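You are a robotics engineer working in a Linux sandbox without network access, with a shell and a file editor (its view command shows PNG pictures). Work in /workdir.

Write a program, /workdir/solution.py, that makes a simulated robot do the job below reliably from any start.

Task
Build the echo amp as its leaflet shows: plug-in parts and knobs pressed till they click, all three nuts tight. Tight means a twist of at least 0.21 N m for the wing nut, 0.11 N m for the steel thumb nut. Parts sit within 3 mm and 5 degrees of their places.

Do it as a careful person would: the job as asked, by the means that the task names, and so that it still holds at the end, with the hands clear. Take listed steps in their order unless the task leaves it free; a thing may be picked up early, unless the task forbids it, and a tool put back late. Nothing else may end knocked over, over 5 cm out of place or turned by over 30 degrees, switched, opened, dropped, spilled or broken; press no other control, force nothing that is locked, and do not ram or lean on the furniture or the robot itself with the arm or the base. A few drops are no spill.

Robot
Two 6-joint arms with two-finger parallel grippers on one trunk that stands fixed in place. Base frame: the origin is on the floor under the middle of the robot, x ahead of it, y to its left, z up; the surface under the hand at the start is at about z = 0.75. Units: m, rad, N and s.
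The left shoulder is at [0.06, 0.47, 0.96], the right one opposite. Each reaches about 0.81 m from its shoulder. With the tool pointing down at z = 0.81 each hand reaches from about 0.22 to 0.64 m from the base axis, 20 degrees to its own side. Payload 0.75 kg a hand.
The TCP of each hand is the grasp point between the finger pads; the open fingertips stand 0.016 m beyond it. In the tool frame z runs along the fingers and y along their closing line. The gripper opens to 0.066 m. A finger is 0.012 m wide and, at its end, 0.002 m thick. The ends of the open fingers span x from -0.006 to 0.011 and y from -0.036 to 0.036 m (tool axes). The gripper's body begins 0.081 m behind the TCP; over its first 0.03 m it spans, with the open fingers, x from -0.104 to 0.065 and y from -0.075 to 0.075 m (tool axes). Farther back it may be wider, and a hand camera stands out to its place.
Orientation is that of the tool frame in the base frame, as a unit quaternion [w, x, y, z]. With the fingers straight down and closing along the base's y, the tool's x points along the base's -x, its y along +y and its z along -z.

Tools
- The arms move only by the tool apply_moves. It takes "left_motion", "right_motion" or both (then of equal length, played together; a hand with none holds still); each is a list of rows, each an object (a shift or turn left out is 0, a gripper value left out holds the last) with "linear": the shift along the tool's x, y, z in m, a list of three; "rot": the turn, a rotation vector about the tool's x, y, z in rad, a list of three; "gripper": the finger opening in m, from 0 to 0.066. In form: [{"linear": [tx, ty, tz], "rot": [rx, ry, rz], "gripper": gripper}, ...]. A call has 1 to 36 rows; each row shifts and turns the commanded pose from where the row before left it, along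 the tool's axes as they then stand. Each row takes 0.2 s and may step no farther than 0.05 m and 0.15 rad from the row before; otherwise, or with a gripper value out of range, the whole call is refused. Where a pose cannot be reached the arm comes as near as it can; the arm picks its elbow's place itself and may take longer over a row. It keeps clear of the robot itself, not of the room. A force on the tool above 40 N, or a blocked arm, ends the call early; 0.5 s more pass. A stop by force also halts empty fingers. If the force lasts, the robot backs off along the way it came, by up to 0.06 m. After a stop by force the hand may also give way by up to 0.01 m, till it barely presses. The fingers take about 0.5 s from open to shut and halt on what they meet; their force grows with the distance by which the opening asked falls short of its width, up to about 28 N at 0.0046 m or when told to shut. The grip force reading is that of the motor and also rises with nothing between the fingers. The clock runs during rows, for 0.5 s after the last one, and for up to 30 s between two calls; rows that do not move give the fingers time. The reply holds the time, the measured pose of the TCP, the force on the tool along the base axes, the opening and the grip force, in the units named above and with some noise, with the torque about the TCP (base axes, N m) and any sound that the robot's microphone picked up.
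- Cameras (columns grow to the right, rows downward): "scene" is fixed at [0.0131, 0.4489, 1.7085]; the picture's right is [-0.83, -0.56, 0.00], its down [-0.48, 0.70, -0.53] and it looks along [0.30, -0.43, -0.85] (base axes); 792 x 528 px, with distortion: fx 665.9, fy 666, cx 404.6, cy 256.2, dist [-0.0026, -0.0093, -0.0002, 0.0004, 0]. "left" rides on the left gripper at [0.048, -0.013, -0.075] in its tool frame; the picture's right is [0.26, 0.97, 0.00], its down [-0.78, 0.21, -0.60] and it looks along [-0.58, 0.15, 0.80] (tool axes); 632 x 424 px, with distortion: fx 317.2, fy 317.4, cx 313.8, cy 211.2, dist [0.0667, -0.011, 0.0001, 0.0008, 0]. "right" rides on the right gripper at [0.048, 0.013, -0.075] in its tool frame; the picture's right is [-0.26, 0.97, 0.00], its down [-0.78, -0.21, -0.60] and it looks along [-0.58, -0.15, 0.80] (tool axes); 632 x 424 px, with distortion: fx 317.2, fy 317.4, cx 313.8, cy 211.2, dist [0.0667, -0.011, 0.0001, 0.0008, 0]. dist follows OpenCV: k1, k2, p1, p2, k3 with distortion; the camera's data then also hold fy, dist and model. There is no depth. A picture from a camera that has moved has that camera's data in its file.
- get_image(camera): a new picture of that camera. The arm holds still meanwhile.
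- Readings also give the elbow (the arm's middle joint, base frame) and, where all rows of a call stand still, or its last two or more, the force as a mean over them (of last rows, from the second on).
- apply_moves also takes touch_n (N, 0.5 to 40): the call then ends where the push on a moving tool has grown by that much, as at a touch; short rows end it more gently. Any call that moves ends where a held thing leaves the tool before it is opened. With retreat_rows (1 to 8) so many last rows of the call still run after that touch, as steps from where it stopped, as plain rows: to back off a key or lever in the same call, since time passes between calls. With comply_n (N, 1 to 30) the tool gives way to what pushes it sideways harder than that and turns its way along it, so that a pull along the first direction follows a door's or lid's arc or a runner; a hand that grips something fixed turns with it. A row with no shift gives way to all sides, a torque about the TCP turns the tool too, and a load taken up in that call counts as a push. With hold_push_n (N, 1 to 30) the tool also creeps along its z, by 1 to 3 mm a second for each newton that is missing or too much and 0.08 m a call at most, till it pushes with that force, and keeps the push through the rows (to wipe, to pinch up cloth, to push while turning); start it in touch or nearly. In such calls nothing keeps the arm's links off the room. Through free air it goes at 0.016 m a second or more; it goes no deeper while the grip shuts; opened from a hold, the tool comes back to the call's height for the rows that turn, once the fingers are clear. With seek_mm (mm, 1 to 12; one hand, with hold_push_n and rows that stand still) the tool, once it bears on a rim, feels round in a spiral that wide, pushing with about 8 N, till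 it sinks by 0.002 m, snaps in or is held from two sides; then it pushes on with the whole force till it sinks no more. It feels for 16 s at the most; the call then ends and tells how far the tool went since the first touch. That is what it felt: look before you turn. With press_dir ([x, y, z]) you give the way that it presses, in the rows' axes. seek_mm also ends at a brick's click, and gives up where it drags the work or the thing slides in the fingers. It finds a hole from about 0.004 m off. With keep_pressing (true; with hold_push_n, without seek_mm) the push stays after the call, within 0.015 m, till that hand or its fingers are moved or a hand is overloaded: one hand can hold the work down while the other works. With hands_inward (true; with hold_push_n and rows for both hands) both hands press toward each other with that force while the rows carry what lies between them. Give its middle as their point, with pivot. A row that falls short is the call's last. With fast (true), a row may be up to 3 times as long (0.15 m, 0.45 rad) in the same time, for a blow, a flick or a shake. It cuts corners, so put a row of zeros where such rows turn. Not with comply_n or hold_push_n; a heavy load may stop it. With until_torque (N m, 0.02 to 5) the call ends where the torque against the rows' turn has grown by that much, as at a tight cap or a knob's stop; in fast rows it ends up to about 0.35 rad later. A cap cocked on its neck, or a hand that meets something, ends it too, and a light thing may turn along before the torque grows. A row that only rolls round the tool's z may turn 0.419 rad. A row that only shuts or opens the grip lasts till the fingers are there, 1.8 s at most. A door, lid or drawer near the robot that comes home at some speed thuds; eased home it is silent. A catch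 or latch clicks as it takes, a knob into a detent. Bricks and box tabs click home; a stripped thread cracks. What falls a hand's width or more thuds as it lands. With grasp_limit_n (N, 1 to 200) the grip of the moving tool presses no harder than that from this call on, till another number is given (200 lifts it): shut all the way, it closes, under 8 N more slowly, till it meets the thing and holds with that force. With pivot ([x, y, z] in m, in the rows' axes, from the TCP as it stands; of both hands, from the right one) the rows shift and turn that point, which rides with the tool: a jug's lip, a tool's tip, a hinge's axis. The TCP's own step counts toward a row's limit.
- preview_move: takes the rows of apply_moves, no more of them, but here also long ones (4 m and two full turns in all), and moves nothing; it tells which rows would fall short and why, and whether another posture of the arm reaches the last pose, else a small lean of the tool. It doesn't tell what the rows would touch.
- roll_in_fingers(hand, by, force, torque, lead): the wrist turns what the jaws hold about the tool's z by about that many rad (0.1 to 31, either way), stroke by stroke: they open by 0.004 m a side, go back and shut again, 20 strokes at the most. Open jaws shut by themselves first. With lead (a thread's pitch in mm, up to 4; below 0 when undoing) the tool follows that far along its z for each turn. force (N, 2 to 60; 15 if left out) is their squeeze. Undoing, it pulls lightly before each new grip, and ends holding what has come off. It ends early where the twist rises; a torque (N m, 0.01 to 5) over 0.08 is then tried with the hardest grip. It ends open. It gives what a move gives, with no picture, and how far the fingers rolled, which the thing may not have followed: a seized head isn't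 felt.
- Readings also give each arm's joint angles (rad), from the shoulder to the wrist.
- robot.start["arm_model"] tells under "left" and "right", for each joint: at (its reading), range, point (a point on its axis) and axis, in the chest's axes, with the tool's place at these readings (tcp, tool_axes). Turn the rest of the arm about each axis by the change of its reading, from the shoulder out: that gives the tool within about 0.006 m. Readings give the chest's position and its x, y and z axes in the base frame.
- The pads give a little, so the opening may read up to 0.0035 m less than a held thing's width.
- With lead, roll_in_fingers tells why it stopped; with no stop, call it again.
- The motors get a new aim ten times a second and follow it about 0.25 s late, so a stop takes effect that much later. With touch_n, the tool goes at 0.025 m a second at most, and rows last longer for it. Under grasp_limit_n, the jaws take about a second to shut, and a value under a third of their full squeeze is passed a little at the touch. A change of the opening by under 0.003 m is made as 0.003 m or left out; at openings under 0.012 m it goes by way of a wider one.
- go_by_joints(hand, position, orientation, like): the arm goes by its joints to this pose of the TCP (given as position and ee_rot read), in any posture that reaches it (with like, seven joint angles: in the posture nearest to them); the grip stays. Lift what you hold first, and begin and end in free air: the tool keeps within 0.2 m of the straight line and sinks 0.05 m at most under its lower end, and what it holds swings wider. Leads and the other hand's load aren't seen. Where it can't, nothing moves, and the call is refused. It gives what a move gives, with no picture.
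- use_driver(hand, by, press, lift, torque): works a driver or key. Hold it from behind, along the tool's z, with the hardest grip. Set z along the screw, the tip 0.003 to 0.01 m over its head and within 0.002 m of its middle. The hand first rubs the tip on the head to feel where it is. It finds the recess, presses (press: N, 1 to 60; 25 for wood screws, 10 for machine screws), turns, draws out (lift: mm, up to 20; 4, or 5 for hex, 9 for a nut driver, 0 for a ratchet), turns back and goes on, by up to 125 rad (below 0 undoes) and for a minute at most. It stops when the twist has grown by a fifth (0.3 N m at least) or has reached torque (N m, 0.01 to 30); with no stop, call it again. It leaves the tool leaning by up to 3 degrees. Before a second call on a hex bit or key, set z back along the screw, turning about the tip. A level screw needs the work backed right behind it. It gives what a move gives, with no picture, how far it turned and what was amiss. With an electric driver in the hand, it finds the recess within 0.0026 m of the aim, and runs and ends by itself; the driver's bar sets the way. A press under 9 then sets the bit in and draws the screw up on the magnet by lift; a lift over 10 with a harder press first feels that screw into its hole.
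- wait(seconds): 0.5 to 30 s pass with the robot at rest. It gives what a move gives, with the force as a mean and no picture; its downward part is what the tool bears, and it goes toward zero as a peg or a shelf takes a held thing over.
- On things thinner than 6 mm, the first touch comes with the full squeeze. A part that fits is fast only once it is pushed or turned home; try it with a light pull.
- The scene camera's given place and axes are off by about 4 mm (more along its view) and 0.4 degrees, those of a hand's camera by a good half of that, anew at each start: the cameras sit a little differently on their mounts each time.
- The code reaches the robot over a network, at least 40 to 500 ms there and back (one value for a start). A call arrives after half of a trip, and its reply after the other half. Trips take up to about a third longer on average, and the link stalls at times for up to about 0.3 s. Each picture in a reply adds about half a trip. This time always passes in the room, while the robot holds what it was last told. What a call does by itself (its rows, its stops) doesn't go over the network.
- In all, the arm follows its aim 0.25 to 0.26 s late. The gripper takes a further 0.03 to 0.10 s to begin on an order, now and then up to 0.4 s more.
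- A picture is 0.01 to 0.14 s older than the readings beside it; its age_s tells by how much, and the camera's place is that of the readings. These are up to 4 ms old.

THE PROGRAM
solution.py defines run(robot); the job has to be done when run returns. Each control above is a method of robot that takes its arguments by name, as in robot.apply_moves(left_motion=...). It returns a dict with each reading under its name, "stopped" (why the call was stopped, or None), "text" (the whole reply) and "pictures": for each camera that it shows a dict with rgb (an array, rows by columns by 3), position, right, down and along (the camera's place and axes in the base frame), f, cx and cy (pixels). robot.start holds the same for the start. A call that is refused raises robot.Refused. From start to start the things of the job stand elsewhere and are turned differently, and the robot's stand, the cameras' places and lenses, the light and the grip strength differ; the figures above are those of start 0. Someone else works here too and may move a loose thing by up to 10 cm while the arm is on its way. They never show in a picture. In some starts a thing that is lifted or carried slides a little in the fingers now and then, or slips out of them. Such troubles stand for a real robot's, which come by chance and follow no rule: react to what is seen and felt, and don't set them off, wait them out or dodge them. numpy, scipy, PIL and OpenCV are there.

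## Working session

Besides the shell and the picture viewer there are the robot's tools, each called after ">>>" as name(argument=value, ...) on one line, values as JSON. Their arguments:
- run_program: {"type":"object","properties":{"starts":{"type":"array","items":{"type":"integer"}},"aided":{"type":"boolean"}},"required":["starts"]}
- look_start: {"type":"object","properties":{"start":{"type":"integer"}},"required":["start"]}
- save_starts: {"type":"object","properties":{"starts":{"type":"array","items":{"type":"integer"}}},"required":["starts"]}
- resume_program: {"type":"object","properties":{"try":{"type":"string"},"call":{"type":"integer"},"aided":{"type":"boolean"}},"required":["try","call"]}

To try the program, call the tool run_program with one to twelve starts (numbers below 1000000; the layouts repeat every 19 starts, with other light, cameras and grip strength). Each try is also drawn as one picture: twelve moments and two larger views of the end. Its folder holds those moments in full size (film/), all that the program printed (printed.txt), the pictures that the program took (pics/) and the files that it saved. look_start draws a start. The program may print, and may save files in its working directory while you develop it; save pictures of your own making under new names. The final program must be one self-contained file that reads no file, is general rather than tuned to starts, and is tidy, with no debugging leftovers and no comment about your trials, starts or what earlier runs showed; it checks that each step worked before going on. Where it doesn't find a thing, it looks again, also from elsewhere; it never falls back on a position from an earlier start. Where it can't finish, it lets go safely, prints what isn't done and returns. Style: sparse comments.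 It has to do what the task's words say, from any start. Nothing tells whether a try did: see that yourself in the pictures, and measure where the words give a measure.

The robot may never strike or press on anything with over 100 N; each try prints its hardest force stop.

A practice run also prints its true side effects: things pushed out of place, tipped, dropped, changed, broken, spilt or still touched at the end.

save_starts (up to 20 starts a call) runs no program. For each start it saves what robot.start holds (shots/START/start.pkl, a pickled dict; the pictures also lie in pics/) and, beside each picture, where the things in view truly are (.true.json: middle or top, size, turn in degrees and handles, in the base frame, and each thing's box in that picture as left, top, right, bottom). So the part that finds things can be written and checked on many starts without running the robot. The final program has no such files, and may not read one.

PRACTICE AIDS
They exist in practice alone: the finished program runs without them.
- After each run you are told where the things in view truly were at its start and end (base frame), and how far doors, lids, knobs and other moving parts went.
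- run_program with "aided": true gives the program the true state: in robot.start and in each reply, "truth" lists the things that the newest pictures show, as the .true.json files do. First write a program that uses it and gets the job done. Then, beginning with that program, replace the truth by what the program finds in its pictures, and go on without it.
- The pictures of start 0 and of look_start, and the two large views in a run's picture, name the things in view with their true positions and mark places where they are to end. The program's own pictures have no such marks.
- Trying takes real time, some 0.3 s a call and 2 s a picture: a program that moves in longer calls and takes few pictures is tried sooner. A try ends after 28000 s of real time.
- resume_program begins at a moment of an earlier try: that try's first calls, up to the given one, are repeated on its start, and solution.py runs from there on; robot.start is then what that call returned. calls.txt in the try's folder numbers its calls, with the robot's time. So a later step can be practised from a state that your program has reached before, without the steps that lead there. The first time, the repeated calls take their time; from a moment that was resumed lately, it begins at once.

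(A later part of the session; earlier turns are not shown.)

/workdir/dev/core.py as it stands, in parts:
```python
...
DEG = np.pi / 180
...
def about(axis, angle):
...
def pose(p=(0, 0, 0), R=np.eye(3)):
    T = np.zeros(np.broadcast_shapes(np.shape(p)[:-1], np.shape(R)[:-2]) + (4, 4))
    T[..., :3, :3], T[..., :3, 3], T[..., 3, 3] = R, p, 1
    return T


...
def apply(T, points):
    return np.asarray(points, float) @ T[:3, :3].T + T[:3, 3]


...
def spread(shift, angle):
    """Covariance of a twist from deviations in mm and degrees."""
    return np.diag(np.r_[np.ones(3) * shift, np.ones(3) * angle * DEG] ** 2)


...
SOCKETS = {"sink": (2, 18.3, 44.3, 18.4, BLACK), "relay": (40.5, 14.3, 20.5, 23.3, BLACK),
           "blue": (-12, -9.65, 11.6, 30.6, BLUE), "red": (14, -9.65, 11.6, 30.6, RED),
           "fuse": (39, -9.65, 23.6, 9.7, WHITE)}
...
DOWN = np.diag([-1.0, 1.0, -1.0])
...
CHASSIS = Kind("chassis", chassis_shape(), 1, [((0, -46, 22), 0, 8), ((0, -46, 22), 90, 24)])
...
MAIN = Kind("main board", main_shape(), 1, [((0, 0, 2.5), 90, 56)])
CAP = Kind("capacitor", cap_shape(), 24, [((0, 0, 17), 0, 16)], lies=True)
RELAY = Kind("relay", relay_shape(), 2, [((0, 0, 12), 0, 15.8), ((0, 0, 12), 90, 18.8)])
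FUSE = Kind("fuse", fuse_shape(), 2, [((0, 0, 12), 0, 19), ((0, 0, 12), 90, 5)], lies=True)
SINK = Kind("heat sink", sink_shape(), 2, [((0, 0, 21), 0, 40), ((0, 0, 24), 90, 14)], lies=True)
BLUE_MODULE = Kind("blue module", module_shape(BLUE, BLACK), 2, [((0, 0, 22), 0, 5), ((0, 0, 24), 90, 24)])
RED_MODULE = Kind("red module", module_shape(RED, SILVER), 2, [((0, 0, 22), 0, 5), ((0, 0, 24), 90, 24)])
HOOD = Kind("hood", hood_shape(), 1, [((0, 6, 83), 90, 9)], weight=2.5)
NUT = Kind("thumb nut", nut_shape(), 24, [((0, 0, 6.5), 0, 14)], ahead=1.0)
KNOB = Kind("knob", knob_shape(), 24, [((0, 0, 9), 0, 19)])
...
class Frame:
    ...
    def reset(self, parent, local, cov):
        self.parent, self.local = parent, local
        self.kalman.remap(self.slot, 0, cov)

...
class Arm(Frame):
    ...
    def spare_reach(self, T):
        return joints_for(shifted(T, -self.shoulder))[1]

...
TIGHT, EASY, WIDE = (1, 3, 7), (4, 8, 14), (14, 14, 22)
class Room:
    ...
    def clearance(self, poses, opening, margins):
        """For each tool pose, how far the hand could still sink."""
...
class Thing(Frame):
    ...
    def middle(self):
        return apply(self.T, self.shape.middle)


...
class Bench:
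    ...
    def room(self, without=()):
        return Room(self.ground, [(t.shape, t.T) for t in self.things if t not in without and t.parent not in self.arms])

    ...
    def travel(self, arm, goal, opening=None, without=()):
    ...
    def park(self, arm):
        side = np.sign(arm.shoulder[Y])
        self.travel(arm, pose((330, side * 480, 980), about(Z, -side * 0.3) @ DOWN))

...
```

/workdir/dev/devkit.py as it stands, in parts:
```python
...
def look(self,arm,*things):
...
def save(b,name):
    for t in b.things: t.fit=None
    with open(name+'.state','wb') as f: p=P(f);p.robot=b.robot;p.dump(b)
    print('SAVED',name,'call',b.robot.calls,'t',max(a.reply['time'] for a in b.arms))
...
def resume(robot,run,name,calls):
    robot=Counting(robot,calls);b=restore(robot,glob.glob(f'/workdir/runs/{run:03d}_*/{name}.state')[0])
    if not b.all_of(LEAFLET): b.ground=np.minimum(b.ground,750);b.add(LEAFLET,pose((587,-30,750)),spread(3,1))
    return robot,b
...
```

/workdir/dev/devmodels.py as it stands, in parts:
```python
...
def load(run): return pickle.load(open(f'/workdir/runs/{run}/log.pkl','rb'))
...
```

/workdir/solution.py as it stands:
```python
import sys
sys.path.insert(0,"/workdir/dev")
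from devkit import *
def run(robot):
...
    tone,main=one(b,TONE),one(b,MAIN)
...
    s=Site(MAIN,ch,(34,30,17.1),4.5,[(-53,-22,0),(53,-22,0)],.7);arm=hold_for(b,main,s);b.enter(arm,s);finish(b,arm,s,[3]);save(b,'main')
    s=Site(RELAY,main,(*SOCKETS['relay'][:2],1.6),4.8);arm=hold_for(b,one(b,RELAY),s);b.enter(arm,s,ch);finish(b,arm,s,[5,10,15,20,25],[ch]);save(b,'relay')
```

```bash
cd /workdir; cat dev/src/p8_work.py dev/devkit.py dev/build.py dev/e9.py dev/e8.py dev/e6.py
```

```text
# ---------------------------------------------------------------- handling things

LYING = np.diag(np.r_[1, 1, 0.3, 0.6 * DEG, 0.6 * DEG, 3 * DEG] ** 2)
SLIDE = spread(0.5, 0.7)
IN_HAND = spread((1.5, 0.6, 1.0), (1, 2, 1.5))
FINGERS = {side: finger_shape(side, 0) for side in (-1, 1)}
FINGER_COVERS = {side: finger_shape(side, 1.0) for side in (-1, 1)}


class Thing(Frame):
    def __init__(self, kalman, kind, T, cov):
        super().__init__(kalman, None, T, cov)
        self.kind, self.shape, self.name = kind, kind.shape, kind.name

    @property
    def middle(self):
        return apply(self.T, self.shape.middle)


class Site:
    """Where a part belongs: on which base, how high above its seat it enters, and which points must line up."""

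    def __init__(self, kind, base, place, entry, keys=((0, 0, 0),), play=0.5):
        self.kind, self.base, self.local, self.entry = kind, base, pose(place), entry
        self.keys, self.play = np.array(keys, float), play

    @property
    def T(self):
        return self.base.T @ self.local

    def miss(self, thing):
        """How far the thing's key points are off sideways, and how high above the seat."""
        off = apply(inverse(self.T) @ thing.T, self.keys) - self.keys
        return norm(off[:, :2]).max(), off[:, Z].mean()


class Bench:
    """The table with its things, and the arms' skills on it."""

    def __init__(self, robot):
        self.robot, self.kalman, self.things = robot, Filter(), []
        self.arms = [Arm(robot, self.kalman, name) for name in HANDS]
        self.ground = np.zeros(Room.SIZE, np.float32)
        Room.stamp(self.ground, np.array([(x, y, TABLE_Z) for x in (220, 950) for y in (-900, 800)]))

    def other(self, arm):
        return self.arms[arm is self.arms[0]]

    def add(self, kind, T, cov):
        self.things.append(Thing(self.kalman, kind, T, cov))
        return self.things[-1]

    def all_of(self, kind):
        return [thing for thing in self.things if thing.kind is kind]

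    def room(self, without=()):
        return Room(self.ground, [(t.shape, t.T) for t in self.things if t not in without and t.parent not in self.arms])

    def view(self, arm, picture=None):
        picture = picture or arm.picture()
        tool = inverse(arm.camera.local)
        own = [(FINGER_COVERS[side], tool @ pose((0, side * arm.gap / 2, 0))) for side in (-1, 1)]
        return View(picture, arm.camera.T, own)

    def fit(self, view, arm, frame, shape, T, others):
        H = frame.against(arm.camera, T[:3, 3])
        cov = self.kalman.doubt(H)
        J = view.jacobian(apply(T, shape.middle)[None], T[:3, 3])[0]
        reach = min(3 * np.sqrt(np.linalg.eigvalsh(J @ cov @ J.T).max()), 45)
        return H, view.track(shape, T, cov, others, reach if reach > 4 else 0)

    def accept(self, view, arm, H, T, fit, floor):
        soften = np.linalg.inv(np.eye(6) + fit.info @ floor)
        self.kalman.update(H, soften @ fit.info, soften @ (fit.info @ twist_between(T, fit.T) + fit.pull))
        view.camera = arm.camera.T

    def measure(self, view, arm, thing, least=0.55):
        """Fits a known thing to the picture and, if it matches, learns from that."""
        if not view.shows(thing.middle, thing.shape.radius):
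            return False
        T, others = thing.T, [(t.shape, t.T) for t in self.things if t is not thing]
        H, fit = self.fit(view, arm, thing, thing.shape, T, others)
        thing.fit = fit
        if fit.share < least or fit.count < 15:
            return False
        self.accept(view, arm, H, T, fit, spread(0.12, 0.15 / thing.shape.radius / DEG))
        return True

    def measure_fingers(self, arm, picture=None):
        view = self.view(arm, picture)
        view.own = []
        for side in (-1, 1):
            T = arm.T @ pose((0, side * arm.gap / 2, 0))
            H, fit = self.fit(view, arm, arm, FINGERS[side], T, [])
            if fit.share > 0.6:
                self.accept(view, arm, H, T, fit, spread(0.3, 0.3))

    def look(self, arm, *things):
        """Takes a picture and measures these things in it. Returns those that were seen."""
        view = self.view(arm)
        return [thing for thing in things if self.measure(view, arm, thing)]

    def travel(self, arm, goal, opening=None, without=()):
        cargo = np.zeros((0, 3))
        if arm.held:
            points = arm.held.shape.edges[:, :3]
            cargo = apply(arm.held.local, points[::len(points) // 150 + 1])
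        path = route(self.room(without), arm, goal, max(arm.gap, opening or 0), cargo)
        motions = np.diff([arm.exact_joints()] + path, axis=0)
        path = [q + trail(motion) for q, motion in zip(path, motions) if np.abs(motion).max() > 0.004]
        if path and arm.follow(path + [path[-1]])["stopped"]:
            raise Failed("the arm was stopped on its way")
        if opening is not None:
            arm.grip(opening)
        arm.lead = np.zeros(6)

    def park(self, arm):
        side = np.sign(arm.shoulder[Y])
        self.travel(arm, pose((330, side * 480, 980), about(Z, -side * 0.3) @ DOWN))

    def take(self, arm, thing, grip, width, slack=6):
        def goal():
            return thing.T @ grip

        self.travel(arm, raised(goal(), 42), opening_for(width, slack))
        self.look(arm, thing)
        arm.land(raised(goal(), 14))
        self.look(arm, thing)
        for _ in range(4):
            arm.land(goal())
            miss = apply(arm.T, PINCH) - apply(goal(), PINCH)
            if norm(miss[:2]) < 1.0 and abs(miss[Z]) < 0.8:
                break
        off = twist_between(np.eye(4), inverse(arm.T) @ goal())
        arm.grip(0)
        thing.reset(arm, nudged(np.eye(4), off * (1, 0, 1, 0, 1, 0)) @ inverse(grip), IN_HAND)
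        arm.held, arm.load = thing, thing.kind.weight

    def let_go(self, arm, parent, slack=4):
        thing, arm.held, arm.load = arm.held, None, 0.0
        thing.attach(parent)
        arm.grip(opening_for(arm.gap, slack))
        arm.rise(35)
        return thing

    def drag(self, arm, goal):
        """Pulls what the hand grips along the table till the tool is at the goal."""
        lead = np.zeros(6)
        for _ in range(20):
            way = twist_between(arm.T, goal)
            if norm(way[:2]) < 5:
                break
            q = arm.joints(nudged(arm.T, way * min(1, 20 / norm(way[:2]))))
            arm.go(q + lead)
            lead = np.clip(lead + 0.6 * (q - arm.exact_joints()), -0.1, 0.1)
        arm.go(arm.exact_joints())

    def enter(self, arm, site, *marks):
        """Lines the held part up over its site and lowers it in, feeling around if it does not go."""
        thing = arm.held

        def goal(height, side=(0, 0)):
            return shifted(site.T @ inverse(thing.local), (*side, site.entry + height))

        def check():
            thing.loosen(SLIDE)
            self.look(arm, site.base, *marks, thing)

        self.travel(arm, goal(25))
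        check()
        for attempt in range(9):
            side = 0.45 * np.sqrt(max(attempt - 1, 0)) * about(Z, 2.4 * attempt)[:2, X]
            for landing in range(5):
                arm.land(goal(3, side))
                if not landing:
                    check()
                off = apply(thing.T, site.keys) - apply(goal(3, side) @ thing.local, site.keys)
                if norm(off[:, :2]).max() < site.play * (1 + landing / 5):
                    break
            before = site.miss(thing)
            arm.sink(site.miss(thing)[1] - site.entry + 4.5)
            print("   enter", attempt, landing, np.round(before, 2), np.round(site.miss(thing), 2))
            if site.miss(thing)[1] < site.entry - 2.2:
                return
        raise Failed(f"the {thing.name} does not go in")


import pickle,os,json,time,glob,io
import core
from core import *
np.set_printoptions(precision=2,suppress=True,linewidth=170)
KINDS={k.name:k for k in vars(core).values() if isinstance(k,Kind)}
ALIAS={'amplifier chassis':'chassis','amplifier hood':'hood','steel thumb nut':'thumb nut','flat fuse':'fuse','blue player module':'blue module','red radio module':'red module'}
def kind_of(n):
    n=ALIAS.get(n,n)
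    return KINDS.get(n) or (KNOB if 'knob' in n else None)
def truth_pose(t):
    k=kind_of(t['name']);R=about(Z,t['yaw']*DEG)
    if t['tilt']>45: R=R@about(X,np.pi/2)
    return pose(np.array(t['centre'])*1000-R@k.shape.middle,R)
def from_truth(b,truth):
    for t in truth:
        k=kind_of(t['name'])
        if k is None: print('unknown',t['name']);continue
        T=truth_pose(t)
        if abs(T[2,3]-750)<2.5 and t['tilt']<45 or k is CHASSIS: T[2,3]=750
        b.add(k,T,np.diag(np.r_[1,1,2 if k is CHASSIS else .3,.3*DEG,.3*DEG,1*DEG]**2))
NV=[0]
def snap(b,view,arm,tag=''):
    os.makedirs('views',exist_ok=True)
    pickle.dump(dict(tag=tag,hand=arm.name,pic=view.picture,camera=view.camera,tool=arm.T,gap=arm.gap,time=arm.reply['time'],
        things=[(t.name,t.T,getattr(t.parent,'name',None)) for t in b.things]),open(f'views/{NV[0]:03d}.pkl','wb'));NV[0]+=1
_vi=View.__init__
def vi(self,picture,*a,**k): _vi(self,picture,*a,**k);self.picture=picture
View.__init__=vi
def look(self,arm,*things):
    view=self.view(arm);seen=[]
    txt=''
    for t in things:
        before=inverse(arm.camera.T)@t.T;t.fit=None
        ok=self.measure(view,arm,t)
        d=twist_between(arm.camera.T@before,t.T)
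        if t.fit: txt+=f" | {t.name} {'ok' if ok else 'NO'} {t.fit.share:.2f}/{t.fit.count} d={d[:3].round(1)} {norm(d[3:])/DEG:.1f}"
        if ok: seen.append(t)
    print(f'  v{NV[0]} {arm.name[0]}'+txt);snap(self,view,arm)
    return seen
Bench.look=look
class P(pickle.Pickler):
    def persistent_id(s,o):
        if o is s.robot: return 'robot'
        if isinstance(o,Kind): return 'K'+o.name
        if isinstance(o,Shape):
            for k in KINDS.values():
                if k.shape is o: return 'S'+k.name
class U(pickle.Unpickler):
    def persistent_load(s,p): return s.robot if p=='robot' else KINDS[p[1:]] if p[0]=='K' else KINDS[p[1:]].shape
def save(b,name):
    for t in b.things: t.fit=None
    with open(name+'.state','wb') as f: p=P(f);p.robot=b.robot;p.dump(b)
    print('SAVED',name,'call',b.robot.calls,'t',max(a.reply['time'] for a in b.arms))
def restore(robot,path):
    with open(path,'rb') as f: u=U(f);u.robot=robot;return u.load()
class Counting:
    def __init__(s,robot,calls=0): s._r=robot;s.calls=calls;s.start=robot.start;s.Refused=robot.Refused;s.verbose=False;s.truth=None
    def __getattr__(s,n):
        f=getattr(s._r,n)
        def g(**k):
            s.calls+=1
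            try: r=f(**k)
            except s.Refused as e: print('    REFUSED',s.calls,n,e,np.round(k.get('like',0),2));raise
            if r.get('truth'): s.truth=r['truth']
            extra=[l for l in r['text'].split('\n') if l and not l.startswith(('time','left_','right_','chest','truth','stops so far','stopped in','left joints allow','right joints allow'))] if n!='get_image' else []
            if r.get('stopped') or extra: print(f'    #{s.calls} {n} t={r.get("time")} stop={r.get("stopped")}',extra)
            return r
        return g
def st(arm,goal=None,tag=''):
    s=f'  {tag} t={arm.reply["time"]} p={arm.place.round(1)} gap={arm.gap:.1f} gf={arm.reply[arm.name+"_gripper_force"]} F={arm.force} tq={arm.reply[arm.name+"_torque"]} lag={((arm.aim-arm.exact_joints())*1e3).round(0)}'
    if goal is not None: e=twist_between(goal,arm.T);s+=f' err={e[:3].round(1)} {(e[3:]/DEG).round(1)}'
    print(s)
def best_grasp(b,thing,goals=(),arms=None,only=None):
    k=thing.kind;room=b.room([thing]);out=[]
    for arm in arms or b.arms:
        for g,(G,w) in enumerate(zip(k.grips,k.widths)):
            if only and not only(g): continue
            c=grasp_costs(room,arm,thing.T@k.turns@G,w,.3);tot=c.min();pl=None
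            for T in goals:
                d=grasp_costs(room,arm,T@k.turns@G,w,1.);tot+=d.min();pl=d.argmin()
            out.append((tot,arm,k.turns[c.argmin()]@G,w,pl))
    return min(out,key=lambda o:o[0])

_call=Arm.call
def call(self,control,**k):
    r=_call(self,control,**k)
    with open('joints.log','ab') as f: pickle.dump(dict(hand=self.name,control=control,aim=self.aim.copy(),q=self.exact_joints(),F=self.force,tq=np.array(r[self.name+'_torque']),stop=r['stopped'],t=r['time'],T=self.T,held=getattr(self.held,'name',None),gap=self.gap),f)
    return r
Arm.call=call
def resume(robot,run,name,calls):
    robot=Counting(robot,calls);b=restore(robot,glob.glob(f'/workdir/runs/{run:03d}_*/{name}.state')[0])
    if not b.all_of(LEAFLET): b.ground=np.minimum(b.ground,750);b.add(LEAFLET,pose((587,-30,750)),spread(3,1))
    return robot,b
def one(b,k,i=0): return b.all_of(k)[i]
def rel(thing,site,tag=''):
    L=inverse(site)@thing.T;print(f'  {tag} rel {L[:3,3].round(2)} rot {(turn_vector(L[:3,:3])/DEG).round(1)}')
def fetch(b,thing,site,arms=None,only=None):
    c,arm,G,w,pl=best_grasp(b,thing,[site],arms,only);print('FETCH',thing.name,round(c,2),arm.name,w,'lean',round(180-tilt_of(thing.T@G)/DEG))
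    assert np.isfinite(c)
    if b.other(arm).place[1]*np.sign(b.other(arm).shoulder[1])<400: b.park(b.other(arm))
    b.take(arm,thing,G,w);arm.rise(30);b.look(arm,thing);print('  gap',arm.gap,'in hand',thing.local[:3,3],'vs',inverse(G)[:3,3])
    k=thing.kind;room=b.room([thing])
    S=k.turns[grasp_costs(room,arm,site@k.turns@G,w,1.).argmin()]
    return arm,S
def setdown(b,arm,T):
    thing=arm.held;goal=lambda h:raised(T@inverse(thing.local),h)
    b.travel(arm,goal(30));arm.land(goal(6));arm.land(goal(-.7),0);rel(thing,T,'down')
    b.let_go(arm,None);thing.reset(None,T,spread((2,2,.5),(.3,.3,4)));b.look(arm,thing);rel(thing,T,'set')
def lower(b,arm,base,local,entry,past=4,tries=4,over=3):
    thing=arm.held;goal=lambda h:raised(base.T@local@inverse(thing.local),h);at=lambda:(inverse(base.T@local)@thing.T)[:3,3]
    b.travel(arm,goal(entry+25));b.look(arm,base,thing)
    for i in range(tries):
        for j in range(4):
            arm.land(goal(entry+over))
            if j==0: b.look(arm,base,thing)
            if norm(at()[:2])<.5: break
        print('  over',j,at(),end='');arm.sink(at()[2]-entry+past);print(' down',at(),'Fz',arm.force[2])
        if at()[2]<entry-past+1.5: return True
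        b.look(arm,base,thing);rel(thing,base.T@local,'stuck')
def press(b,arm,site,forces,tag=''):
    q=arm.aim.copy();thing=arm.held;p=thing.place if thing else apply(arm.T,PINCH)
    for f in forces:
        arm.go(q+arm.lean_on(-f*UP,p));print('  F',f,arm.force,end='')
        if thing: rel(thing,site)
        else: print(apply(inverse(site),apply(arm.T,PINCH)))
    arm.go(q)
def sink_to(b,arm,base,local,h):
    thing=arm.held;arm.sink((inverse(base.T@local)@thing.T)[2,3]-h);rel(thing,base.T@local,f'sunk {h}')
def hold_for(b,t,site,arms=None,only=None):
    arm,S=fetch(b,t,site.T,arms,only);site.local=site.local@S;return arm
def finish(b,arm,site,forces=(),marks=(),slack=4):
    t=arm.held;arm.sink(site.miss(t)[1]+1);rel(t,site.T,'sunk');press(b,arm,site.T,forces)
    b.let_go(arm,site.base,slack);t.loosen(spread(.7,1));b.look(arm,site.base,*marks,t);rel(t,site.T,'left')
class Dummy:
    calls=0;Refused=Exception
def offline(run,name): return restore(Dummy(),glob.glob(f'/workdir/runs/{run:03d}_*/{name}.state')[0])
def why(b,thing,T,arms=None):
    k=thing.kind;room=b.room([thing])
    for arm in arms or b.arms:
        for g,(G,w) in enumerate(zip(k.grips,k.widths)):
            P=T@k.turns@G;c=grasp_costs(room,arm,P,w,1.);sp=arm.spare_reach(P);i=np.argmax(sp) if np.isinf(c.min()) else c.argmin();p=P[i:i+1];o=opening_for(w,3)
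            if sp[i]>0: print(arm.name[0],g,w,'lean',round(180-tilt_of(p[0])/DEG),'cost',c.min().round(1),'spare',sp[i].round(),'body/tip/shank',(room.above(p,BODY_POINTS,7)-7).round(1),*[room.above(p,np.r_[x+(0,o/2,0),(x+(0,o/2,0))*(1,-1,1)],m).round(1) for x,m in((TIP_POINTS,1),(SHANK_POINTS,3))])
import sys,glob
src=''.join(open(f).read() for f in sorted(glob.glob('/workdir/dev/src/p*.py')))
open('/workdir/dev/core.py','w').write(src)
if len(sys.argv)>1:
    src='import sys\nsys.path.insert(0,"/workdir/dev")\nfrom devkit import *\n'+open('/workdir/dev/'+sys.argv[1]).read()
open('/workdir/solution.py','w').write(src.rstrip()+'\n')
def run(robot):
    robot,b=resume(robot,24,'tone',326);L,R=b.arms;ch=one(b,CHASSIS)
    tone,main=one(b,TONE),one(b,MAIN)
    #s=Site(TONE,ch,(0,-46,30),4.5,[(-71,6,0),(71,6,0)],.7);arm=hold_for(b,tone,s);b.enter(arm,s);finish(b,arm,s,[3]);save(b,'tone')
    s=Site(MAIN,ch,(34,30,17.1),4.5,[(-53,-22,0),(53,-22,0)],.7);arm=hold_for(b,main,s);b.enter(arm,s);finish(b,arm,s,[3]);save(b,'main')
    s=Site(RELAY,main,(*SOCKETS['relay'][:2],1.6),4.8);arm=hold_for(b,one(b,RELAY),s);b.enter(arm,s,ch);finish(b,arm,s,[5,10,15,20,25],[ch]);save(b,'relay')
def run(robot):
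    robot,b=resume(robot,21,'wing_near',220);arm,R=b.arms;ch=one(b,CHASSIS);t=one(b,WING);site=ch.T@pose((*POST,41.7))
    e5=np.eye(6)[5];hard=0;q=arm.aim.copy()
    t.attach(ch);arm.grip(42);arm.go(q+e5*np.pi/2);b.look(arm,ch,t);arm.grip(0);t.attach(arm);arm.go(q+e5*np.pi);t.attach(ch);arm.grip(42);arm.go(q);arm.grip(0);t.attach(arm)
    for i in range(7):
        q=arm.aim.copy();n=3 if i<2 else 20;lags=[]
        if i==2: save(b,'wing_near')
        for k in range(1,n+1):
            arm.go(q+e5*k*np.pi/n);lags.append(int((arm.aim-arm.exact_joints())[5]*1e3))
            if lags[-1]>16 or hard:
                hard+=1;t.loosen(spread(.5,(1,1,8)));b.look(arm,t,ch);print('   ',lags[-1],'gap',arm.gap,'tq',arm.reply['left_torque'][2],'nut yaw',round(yaw_of(inverse(ch.T)@t.T)/DEG),'ch',ch.place[:2],round(yaw_of(ch.T)/DEG,1));ch.loosen(spread((.5,.5,0),(0,0,.5)))
            if hard>9: break
        print(i,round((inverse(site)@t.T)[2,3],2),lags,arm.gap)
        if hard: break
        t.attach(ch);arm.grip(42);arm.go(q);arm.sink(.3);arm.grip(0);t.attach(arm)
    arm.go(arm.exact_joints());b.let_go(arm,ch,14);save(b,'winged')
def run(robot):
    robot=Counting(robot);b=Bench(robot);L,R=b.arms
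    from_truth(b,json.load(open('/workdir/shots/0/pics/000_scene.true.json'))['things'])
    b.add(RACK,pose((297,-250,750),about(Z,-18*DEG)),spread((3,3,.3),(.3,.3,2)))
    for p in((598,216),(512,354),(512,403),(329,246)): b.add(KNOB,pose((*p,750)),spread((4,4,.3),(.3,.3,2)))
    for a in b.arms: b.measure_fingers(a,robot.start['pictures'][a.name])
    ch=b.all_of(CHASSIS)[0];big=lambda:[t for k in(CHASSIS,HOOD,MAIN,TONE,DISC) for t in b.all_of(k)]
    b.park(R)
    for a,views in((L,[((330,40,930),-30,30),((400,120,900),-90,20),((330,200,900),20,15)]),(R,[((330,-80,930),30,20),((400,-160,900),90,20),((360,-250,900),-20,15)])):
        for (p,yaw,g) in views:
            b.travel(a,pose(p,about(Z,yaw*DEG)@DOWN),g)
            b.look(a,*big());b.measure_fingers(a)
        if a is L: b.park(L)
    print(ch.place)
    T=pose((310,320,750));arm,S=fetch(b,one(b,DISC),T,[L]);setdown(b,arm,T@S);b.park(L)
    shift=np.array([-112,15,0])
    c,arm,G,w,_=best_grasp(b,ch,[shifted(ch.T,shift)],[R])
    b.take(arm,ch,G,w);goal=shifted(arm.T,shift);n=robot.calls;b.drag(arm,goal);st(arm,goal,robot.calls-n)
    b.let_go(arm,None,8)
    T=ch.T;ch.reset(None,pose((T[0,3],T[1,3],750),about(Z,yaw_of(T))),np.diag(np.r_[2,2,1.5,.1*DEG,.1*DEG,2*DEG]**2));b.look(arm,ch);print(ch.place)
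    save(b,'dragged')
    for k,z,entry,past in((RING,7,42,8),(DISC,33,16,4)):
        t=one(b,k);local=pose((*POST,z))
        arm,S=fetch(b,t,ch.T@local);lower(b,arm,ch,local@S,entry,past);sink_to(b,arm,ch,local@S,-1);press(b,arm,ch.T@local,[3])
        b.let_go(arm,ch);t.loosen(spread(1,1));b.look(arm,ch,t);rel(t,ch.T@local@S,'left')
        save(b,k.name.split()[-1])
    t=one(b,WING);local=pose((*POST,41.7))
    arm,S=fetch(b,t,ch.T@local);lower(b,arm,ch,local@S,7.3,3,2)
    save(b,'wing_on')
```

```bash
cd /workdir; cat dev/show.py dev/refine.py dev/around.py dev/top.py dev/sheet.py dev/jl.py; ls runs runs/025_start0 | head -60; cat runs/025_start0/calls.txt | tail -40
```

```text
import sys;sys.path.insert(0,'/workdir/dev')
from devkit import *
from sheet import sheet,lab
def run_dir(n): return sorted(glob.glob(f'/workdir/runs/{int(n):03d}_*'))[0] if str(n).isdigit() else glob.glob(f'/workdir/runs/{n}*')[0]
def load_view(run,i):
    e=pickle.load(open(f'{run_dir(run)}/views/{i:03d}.pkl','rb'))
    tool=inverse(e['camera'])@e['tool']
    v=View(e['pic'],e['camera'],[(FINGER_COVERS[s],tool@pose((0,s*e['gap']/2,0))) for s in(-1,1)])
    return e,v
def overlay(e,v,k=1.,box=None,dots=True):
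    im=cv2.resize(np.clip(v.image,0,255).astype(np.uint8)[:,:,::-1],None,fx=k,fy=k,interpolation=cv2.INTER_CUBIC).copy()
    bodies=[(KINDS[n].shape,T) for n,T,_ in e['things']]
    if dots:
        for i,(s,T) in enumerate(bodies):
            if not v.shows(apply(T,s.middle),s.radius): continue
            l,t,sure=v.edges(s,T,bodies[:i]+bodies[i+1:],3000)
            if len(l):
                for p in v.project(apply(T,l)): cv2.circle(im,tuple(((p+.5)*k-.5).round().astype(int)),1 if k>2.9 else 0,(255,0,255),-1)
        for s in(-1,1):
            for p in v.project(apply(e['tool']@pose((0,s*e['gap']/2,0)),FINGERS[s].edges[:,:3])): cv2.circle(im,tuple(((p+.5)*k-.5).round().astype(int)),0,(255,255,0),-1)
    if box is not None: im=im[int(box[1]*k):int(box[3]*k),int(box[0]*k):int(box[2]*k)]
    return im[::-1,::-1].copy()
if __name__=='__main__':
    a=sys.argv[1:];run=a[0];mode=a[1];ids=[int(x) for x in a[2:]]
    k,box,cols={'f':(.78,None,3),'F':(1.18,None,2),'c':(2,(190,30,440,250),3),'C':(3,(190,30,440,250),2),'s':(1.5,(190,30,440,250),4)}[mode[0]]
    sheet([lab(overlay(*load_view(run,i),k,box,'n' not in mode),i) for i in ids],cols)
"""refine(kind, func name, literals, [(run,view,index)]) : fits numeric literals of a shape function"""
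import sys;sys.path.insert(0,'/workdir/dev')
from show import *
import re,inspect
def variant(src,name,lits,vals):
    m=dict(zip(lits,vals))
    s=re.sub(r'(?<![\w.])\d+\.?\d*(?![\w.])',lambda x:repr(float(m[x.group()])) if x.group() in m else x.group(),src)
    g=dict(vars(core));exec(s,g);return g[name]
def gather(name,items,cov=spread(1.5,2)):
    obs=[]
    for it in items:
        run,i=it[:2];j=it[2] if len(it)>2 else 0
        e,v=load_view(run,i);k=[n for n,t in enumerate(e['things']) if t[0]==name][j]
        obs.append([v,e['things'][k][1],cov,[(KINDS[n].shape,T) for m,(n,T,_) in enumerate(e['things']) if m!=k],e['things'][k][1]])
    return obs
def refine(fn,lits,obs,iters=4,sig=1.,args=(),reach=0,src=None):
    src=src or inspect.getsource(getattr(core,fn));lits=lits.split();init=np.array([float(l) for l in lits]);p=init.copy();oc=Shape.count
    for it in range(iters):
        counts=[]
        def rec(self,l): c=oc(self,l);counts.append(c);return c
        Shape.count=rec;s0=variant(src,fn,lits,p)(*args);alts=[]
        for k in range(len(p)):
            q=iter(counts);Shape.count=lambda self,l:next(q);alts.append(variant(src,fn,lits,p+.05*np.eye(len(p))[k])(*args))
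        Shape.count=oc;H=np.eye(len(p))/sig**2;g=(init-p)/sig**2*.3;rs=[]
        for o in obs:
            v,T,cov,others,T0=o;f=v.track(s0,T0,cov,others,reach if it==0 else 0,T);o[1]=T=f.T;rs.append(f.share)
            if f.count<20 or not lits: continue
            keep,tg,nr,w,m=f.debug;eye=apply(inverse(T),v.camera[:3,3])
            P0=apply(T,s0.outline(eye)[0][keep]);u0=v.project(P0);r=((tg-u0)*nr).sum(1)
            A=np.stack([((v.project(apply(T,a.outline(eye)[0][keep]))-u0)*nr).sum(1)/.05 for a in alts],1)
            B=np.einsum('nc,ncj->nj',nr,v.jacobian(P0,T[:3,3]));Ci=np.linalg.inv(cov);away=twist_between(T0,T)
            BB=np.linalg.inv(B.T@(B*w[:,None])+Ci);AB=A.T@(B*w[:,None])
            H+=A.T@(A*w[:,None])-AB@BB@AB.T;g+=A.T@(w*r)-AB@BB@(B.T@(w*r)-Ci@away)
        if lits: p+=np.linalg.solve(H,g)
    print(fn,'share',np.round(rs,2));sd=np.sqrt(np.diag(np.linalg.inv(H)))
    print(' '.join(f'{l}->{x:.2f}'+('?' if d>.3 else '') for l,x,d in zip(lits,p,sd)))
    return variant(src,fn,lits,p)(*args)
def draw(obs,s,r=70,k=3.5,cols=3,dots=True):
    ims=[]
    for v,T,cov,others,T0 in obs:
        im=cv2.resize(np.clip(v.image,0,255).astype(np.uint8)[:,:,::-1],None,fx=k,fy=k,interpolation=cv2.INTER_CUBIC).copy()
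        f=v.track(s,T,spread(.01,.01),others)
        if dots and hasattr(f,'debug'):
            keep,tg,nr,w,m=f.debug
            for p,ok in zip(v.project(apply(T,s.outline(apply(inverse(T),v.camera[:3,3]))[0][keep])),m): cv2.circle(im,tuple(((p+.5)*k-.5).round().astype(int)),1,(0,255,0) if ok else (255,0,255),-1)
        u=v.project(apply(T,s.middle)).astype(int);x0=np.clip(u[0]-r,0,v.lens.size[0]-2*r);y0=np.clip(u[1]-r,0,v.lens.size[1]-2*r)
        ims.append(lab(im[int(y0*k):int((y0+2*r)*k),int(x0*k):int((x0+2*r)*k)][::-1,::-1],f'{f.share:.2f}/{f.count} {twist_between(T0,T)[:3].round(1)}'))
    sheet(ims,cols)
import sys;sys.path.insert(0,'/workdir/dev')
from show import *
def around(run,i,name,r=60,k=4,dots=True,j=0):
    e,v=load_view(run,i);T=[T for n,T,_ in e['things'] if n==name][j];u=v.project(apply(T,KINDS[name].shape.middle)).astype(int)
    x0=np.clip(u[0]-r,0,632-2*r);y0=np.clip(u[1]-r,0,424-2*r)
    return lab(overlay(e,v,k,(x0,y0,x0+2*r,y0+2*r),dots),f'{run}/{i}')
if __name__=='__main__':
    sheet([around(12,9,'clamp disc',80,3),around(12,10,'clamp disc',80,3),around(12,2,'ring transformer',80,3),around(12,8,'ring transformer',80,3),around(12,17,'wing nut',60,4),around(12,20,'wing nut',60,4)],3)
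import sys,json,pickle,glob
sys.path.insert(0,'/workdir/dev')
from devmodels import *
from sheet import *
def truth(n):
    return json.load(open(f'/workdir/shots/{n}/pics/000_scene.true.json'))['things']
def top(n,k=0.55):
    s=pickle.load(open(f'/workdir/shots/{n}/start.pkl','rb'))
    p=s['pictures']['scene'];v=View(p,campose(p))
    ys=np.arange(640,-700,-1/k);xs=np.arange(800,200,-1/k)
    P=np.stack([*np.meshgrid(xs,ys,indexing='ij'),np.full((len(xs),len(ys)),752)],-1)
    im=sample(v.image,v.project(P)).astype(np.uint8)[:,:,::-1].copy()
    f=lambda x,y:(int((640-y)*k),int((800-x)*k))
    for t in truth(n):
        c=np.array(t['centre'])*1000;w,d,h=np.array(t['size'])*1000;R=rot_z(t['yaw']*DEG)
        pts=np.array([f(*(c+R@[i*w/2,j*d/2,0])[:2]) for i,j in((-1,-1),(1,-1),(1,1),(-1,1))])
        cv2.polylines(im,[pts],True,(0,0,255) if 'chassis' in t['name'] else (255,0,255),1)
    for y in(470,-470): cv2.circle(im,f(60,y),int(585*k),(0,160,0),1)
    return lab(im,n)
if __name__=='__main__': sheet([top(int(n)) for n in sys.argv[1:]],2)
import cv2,numpy as np,pickle,sys
def sheet(ims,cols,out='/tmp/a.png'):
    ims=list(ims); h=max(i.shape[0] for i in ims); w=max(i.shape[1] for i in ims)
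    ims=[np.pad(i,((0,h-i.shape[0]),(0,w-i.shape[1]),(0,0))) for i in ims]
    while len(ims)%cols: ims.append(np.zeros_like(ims[0]))
    cv2.imwrite(out,np.vstack([np.hstack(ims[i:i+cols]) for i in range(0,len(ims),cols)]))
def load(run): return pickle.load(open(f'/workdir/runs/{run}/log.pkl','rb'))
def bgr(e): return np.ascontiguousarray(e['pic']['rgb'][:,:,::-1])
def crop(im,x0,y0,x1,y1,k,flip=False):
    c=cv2.resize(im[y0:y1,x0:x1],None,fx=k,fy=k,interpolation=cv2.INTER_CUBIC)
    return c[::-1,::-1].copy() if flip else c
def lab(im,t):
    im=im.copy(); cv2.putText(im,str(t),(3,14),0,0.5,(0,0,0),3); cv2.putText(im,str(t),(3,14),0,0.5,(0,255,255),1); return im
import sys;sys.path.insert(0,'/workdir/dev')
from show import *
def jlog(run):
    out=[];f=open(run_dir(run)+'/joints.log','rb')
    while 1:
        try: out.append(pickle.load(f))
        except EOFError: return out
if __name__=='__main__':
    t0,t1=map(float,sys.argv[2:4])
    for e in jlog(sys.argv[1]):
        if t0<=e['t']<=t1: print(e['t'],e['hand'][0],e['control'][:5],e['T'][:3,3].round(1),'lag',((e['aim']-e['q'])*1e3).round(0),'F',e['F'],'gap',round(e['gap'],1),(e['stop'] or '')[20:60])
runs:
002_start0
003_start0
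004_start0
005_start0
006_start0
007_start0
008_start0
009_start0
009_start22
010_start0
011_start0
012_start0
013_start0
013_start19
014_start0
015_start0
016_start0
017_start0
018_start0
019_start0
020_start0
021_start0
022_start0
023_start0
024_start0
025_start0

runs/025_start0:
calls.txt
film
film.png
joints.log
main.state
pics
printed.txt
relay.state
solution.py
views
350 433.4 s go_by_joints
351 434.3 s go_by_joints
352 435.2 s go_by_joints
353 436.2 s apply_moves
354 437.2 s go_by_joints
355 437.4 s get_image
356 440.7 s apply_moves
357 441.8 s apply_moves
358 441.9 s get_image
359 442.9 s go_by_joints
360 443.9 s go_by_joints
361 444.0 s get_image
362 445.0 s go_by_joints
363 445.9 s go_by_joints
364 446.9 s go_by_joints
365 447.8 s go_by_joints
366 448.9 s apply_moves
367 449.9 s go_by_joints
368 450.0 s get_image
369 458.1 s apply_moves
370 459.5 s apply_moves
371 459.7 s get_image
372 460.8 s go_by_joints
373 461.7 s go_by_joints
374 461.9 s get_image
375 463.0 s go_by_joints
376 464.0 s go_by_joints
377 464.9 s go_by_joints
378 465.9 s go_by_joints
379 466.8 s go_by_joints
380 467.6 s go_by_joints
381 468.5 s go_by_joints
382 469.4 s go_by_joints
383 470.3 s go_by_joints
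384 471.2 s go_by_joints
385 472.3 s go_by_joints
386 473.2 s go_by_joints
387 474.6 s apply_moves
388 475.6 s go_by_joints
389 475.7 s get_image
```

```bash
cd /workdir; tail -c 6000 runs/025_start0/printed.txt; cat shots/0/pics/000_scene.true.json | python3 -c "
import json,sys
d=json.load(sys.stdin)
print(d.keys())
for t in d['things']: print(t)
" | cut -c1-420
```

```text
FETCH main board 0.0 right 56 lean 0
  v0 r | main board ok 0.72/505 d=[ 0.7 -0.1 -0.5] 0.2
  v1 r | main board ok 0.72/504 d=[-0.2 -0.3 -0. ] 0.1
  v2 r | main board ok 0.68/472 d=[-0.2 -0.   0.7] 1.1
  gap 54.9 in hand [ 2.91 -0.19 12.8 ] vs [ 3.   0.  13.5]
  v3 r | chassis ok 0.78/108 d=[-0.2  0.  -0.1] 0.1 | main board ok 0.71/493 d=[-0.   0.   0.1] 0.2
  v4 r | chassis ok 0.90/161 d=[ 0.2 -0.   0.2] 0.1 | main board ok 0.70/488 d=[-0. -0. -0.] 0.0
   enter 0 2 [0.68 7.38] [0.55 0.95]
  sunk rel [-0.57 -0.25  0.63] rot [0.1 0.3 0.1]
  F 3 [-2.3 -0.9 12.2]   rel [-0.58 -0.16  0.43] rot [0.1 0.3 0.1]
  v5 r | chassis ok 0.88/261 d=[-0.2 -0.1 -0. ] 0.0 | main board ok 0.73/510 d=[-0.1 -0.7 -0.6] 1.5
  left rel [ 0.04 -0.26 -0.15] rot [ 0.7 -1.   0.1]
SAVED main call 355 t 437.2
FETCH relay 0.01 right 15.8 lean 0
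  v6 r | relay ok 0.72/73 d=[-0.1 -1.3 -0.3] 0.1
  v7 r | relay ok 0.64/70 d=[-0.2 -0.2 -0.4] 0.3
  v8 r | relay ok 0.59/39 d=[-0.4 -0.4 -0.7] 0.5
  gap 13.899999999999999 in hand [ 2.72 -0.4  23.61] vs [ 3.  0. 23.]
  v9 r | main board ok 0.74/423 d=[0.3 0.2 0.4] 0.5 | chassis ok 0.83/200 d=[-0.3  0.   0.1] 0.1 | relay ok 0.81/65 d=[-0.2 -0.3 -1. ] 2.4
  v10 r | main board ok 0.73/320 d=[ 0.1 -0.1 -0. ] 0.1 | chassis ok 0.85/190 d=[-0.1 -0.1  0. ] 0.0 | relay ok 0.79/63 d=[-0.1  0.1 -0.2] 0.7
   enter 0 2 [0.74 7.99] [0.74 1.98]
  sunk rel [-0.68  1.13  1.78] rot [-0.   0.4  0. ]
  F 5 [-1.  -0.8 16.5]   rel [-0.8   0.3   0.67] rot [0.2 0.6 0.1]
  F 10 [ 7.1  8.  21.3]   rel [-0.59  0.07  0.37] rot [0.2 0.7 0.3]
  F 15 [ 5.5  7.2 11.5]   rel [ 0.18 -1.   -1.02] rot [0.1 0.5 0.5]
    #384 go_by_joints t=471.2 stop=None ['heard: snap']
  F 20 [10.9 11.  29.6]   rel [ 2.21 -2.3  -4.59] rot [-0.2  0.   0.5]
    #385 go_by_joints t=472.3 stop=stopped (right hand): the force on the tool passed its limit at 40 N (the readings are from after the stop); the commanded pose is now the measured one ['stopped (right hand): the force on the tool passed its limit at 40 N (the readings are from after the stop); the commanded pose is now the measured one']
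  F 25 [-4.6 -4.8 -0.3]   rel [ 2.1  -2.42 -4.76] rot [0.  0.2 0.5]
  v11 r | main board ok 0.73/507 d=[ 0.1 -0.8  0.1] 0.1 | chassis ok 0.88/305 d=[-0.1  0.3 -0. ] 0.1 | relay ok 0.95/60 d=[-0.5 -0.5 -0.1] 1.0
  left rel [ 1.75 -2.58 -4.58] rot [-1.1  0.1  0.5]
SAVED relay call 389 t 475.6
dict_keys(['time_s', 'things'])
{'name': 'amplifier chassis', 'centre': [0.466, -0.03, 0.786], 'size': [0.207, 0.139, 0.072], 'yaw': -88.0, 'tilt': 0, 'foot_top_z': [0.75, 0.822], 'box': [279, 193, 413, 278]}
{'name': 'ring transformer', 'centre': [0.346, 0.15, 0.763], 'size': [0.056, 0.056, 0.026], 'yaw': -51.0, 'tilt': 0, 'foot_top_z': [0.75, 0.776]}
{'name': 'clamp disc', 'centre': [0.307, -0.032, 0.754], 'size': [0.046, 0.046, 0.009], 'yaw': -39.0, 'tilt': 0, 'foot_top_z': [0.75, 0.759], 'box': [410, 262, 438, 286]}
{'name': 'main board', 'centre': [0.513, -0.228, 0.764], 'size': [0.116, 0.056, 0.007], 'yaw': -90.0, 'tilt': 0, 'foot_top_z': [0.761, 0.768], 'box': [384, 117, 421, 165]}
{'name': 'tone board', 'centre': [0.512, -0.314, 0.772], 'size': [0.152, 0.026, 0.045], 'yaw': 0.0, 'tilt': 0, 'foot_top_z': [0.75, 0.795], 'box': [381, 89, 453, 139]}
{'name': 'amplifier hood', 'centre': [0.488, 0.214, 0.795], 'size': [0.205, 0.137, 0.091], 'yaw': 89.0, 'tilt': 0, 'foot_top_z': [0.75, 0.841], 'handles': [[0.482, 0.214, 0.834]], 'box': [154, 245, 306, 404]}
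{'name': 'wing nut', 'centre': [0.394, 0.392, 0.757], 'size': [0.032, 0.013, 0.013], 'yaw': -120.0, 'tilt': 0, 'foot_top_z': [0.75, 0.763], 'box': [196, 448, 220, 461]}
{'name': 'capacitor', 'centre': [0.454, -0.504, 0.758], 'size': [0.016, 0.016, 0.026], 'yaw': 93.0, 'tilt': 90, 'foot_top_z': [0.75, 0.766], 'box': [486, 65, 500, 77]}
{'name': 'capacitor', 'centre': [0.373, -0.202, 0.758], 'size': [0.016, 0.016, 0.026], 'yaw': 28.0, 'tilt': 90, 'foot_top_z': [0.75, 0.766], 'box': [440, 178, 453, 195]}
{'name': 'heat sink', 'centre': [0.578, -0.266, 0.757], 'size': [0.04, 0.014, 0.032], 'yaw': -21.0, 'tilt': 90, 'foot_top_z': [0.75, 0.764], 'box': [363, 105, 388, 126]}
{'name': 'relay', 'centre': [0.313, -0.348, 0.758], 'size': [0.015, 0.019, 0.017], 'yaw': 6.0, 'tilt': 0, 'foot_top_z': [0.75, 0.767], 'box': [511, 142, 522, 157]}
{'name': 'blue player module', 'centre': [0.311, -0.207, 0.769], 'size': [0.007, 0.026, 0.031], 'yaw': -108.0, 'tilt': 0, 'foot_top_z': [0.754, 0.785], 'box': [472, 186, 484, 207]}
{'name': 'red radio module', 'centre': [0.297, -0.25, 0.769], 'size': [0.007, 0.026, 0.031], 'yaw': -108.0, 'tilt': 0, 'foot_top_z': [0.754, 0.785], 'box': [490, 174, 504, 195]}
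{'name': 'flat fuse', 'centre': [0.597, -0.384, 0.753], 'size': [0.019, 0.005, 0.017], 'yaw': 28.0, 'tilt': 90, 'foot_top_z': [0.75, 0.755], 'box': [396, 75, 406, 83]}
{'name': 'steel thumb nut', 'centre': [0.325, -0.513, 0.755], 'size': [0.014, 0.014, 0.01], 'yaw': -107.0, 'tilt': 0, 'foot_top_z': [0.75, 0.76], 'box': [548, 91, 556, 99]}
{'name': 'steel thumb nut', 'centre': [0.387, -0.346, 0.755], 'size': [0.014, 0.014, 0.01], 'yaw': -18.0, 'tilt': 0, 'foot_top_z': [0.75, 0.76], 'box': [478, 130, 485, 139]}
```

View /workdir/runs/025_start0/film.png

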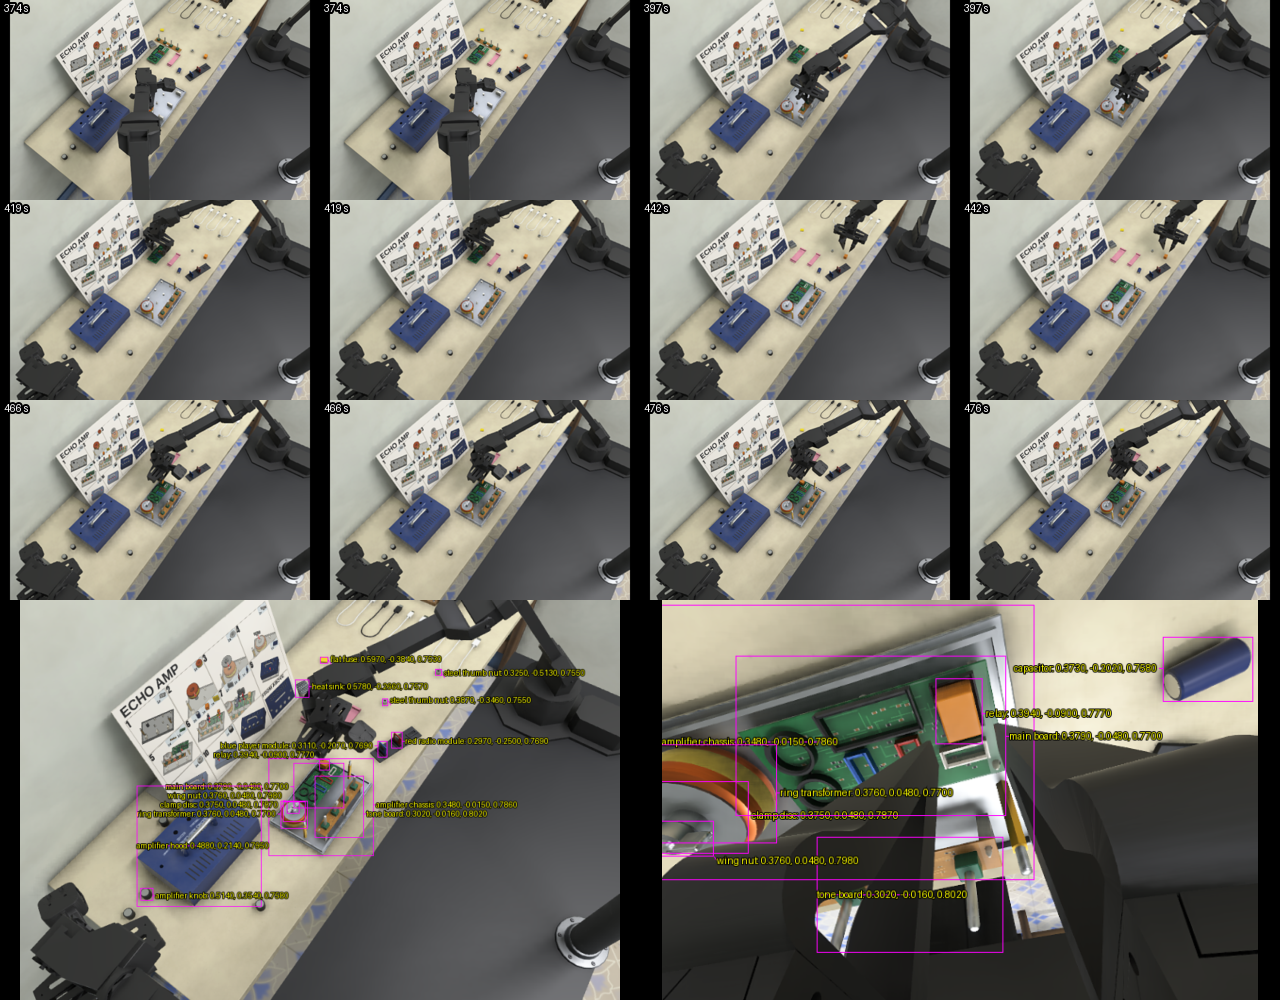

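```bash
cd /workdir; cat > dev/e10.py <<'EOF'
def run(robot):
    robot,b=resume(robot,25,'relay',389);L,R=b.arms;ch=one(b,CHASSIS);main=one(b,MAIN)
    t=one(b,RELAY);t.reset(main,pose((*SOCKETS['relay'][:2],1.6)),spread(.3,1))
    def orbit(arm,t,yaws,h=14,back=8):
        print('ORBIT',t.name)
        for y in yaws:
            p=t.middle.copy();p[2]=apply(t.T,np.array(list(itertools.product(*zip(t.shape.low,t.shape.high)))))[:,2].max()+16+h
            for lean in (0,-15,15,-30,30):
                T=pose(p,about(Z,y*DEG)@DOWN@about(Y,lean*DEG))@pose((-back,0,0))
                if arm.spare_reach(T)>12 and b.room().clearance(T[None],66,EASY)[0]>0: break
            else: continue
            try: b.travel(arm,T,66 if arm.gap<60 else None)
            except Failed as e: print(e);continue
            b.look(arm,t)
    orbit(R,one(b,RELAY),[0,90,-60])
    orbit(R,one(b,BLUE_MODULE),[-18,30,72,120,162])
    orbit(R,one(b,RED_MODULE),[-60,-18,72,162])
    orbit(R,one(b,CAP,1),[0,70,140])
    orbit(R,one(b,NUT,1),[-40,60])
    orbit(R,one(b,SINK),[-90,-20,40,110])
    orbit(R,one(b,FUSE),[-120,-60,0,60,120])
    orbit(R,one(b,CAP,0),[-90,0,90])
    b.park(R)
    orbit(L,one(b,KNOB,3),[-60,30])
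    orbit(L,one(b,HOOD),[-90,0,90],10,-10)
    b.park(L);save(b,'orbits')
EOF
python3 dev/build.py e10.py
```

```text
(no output)
```

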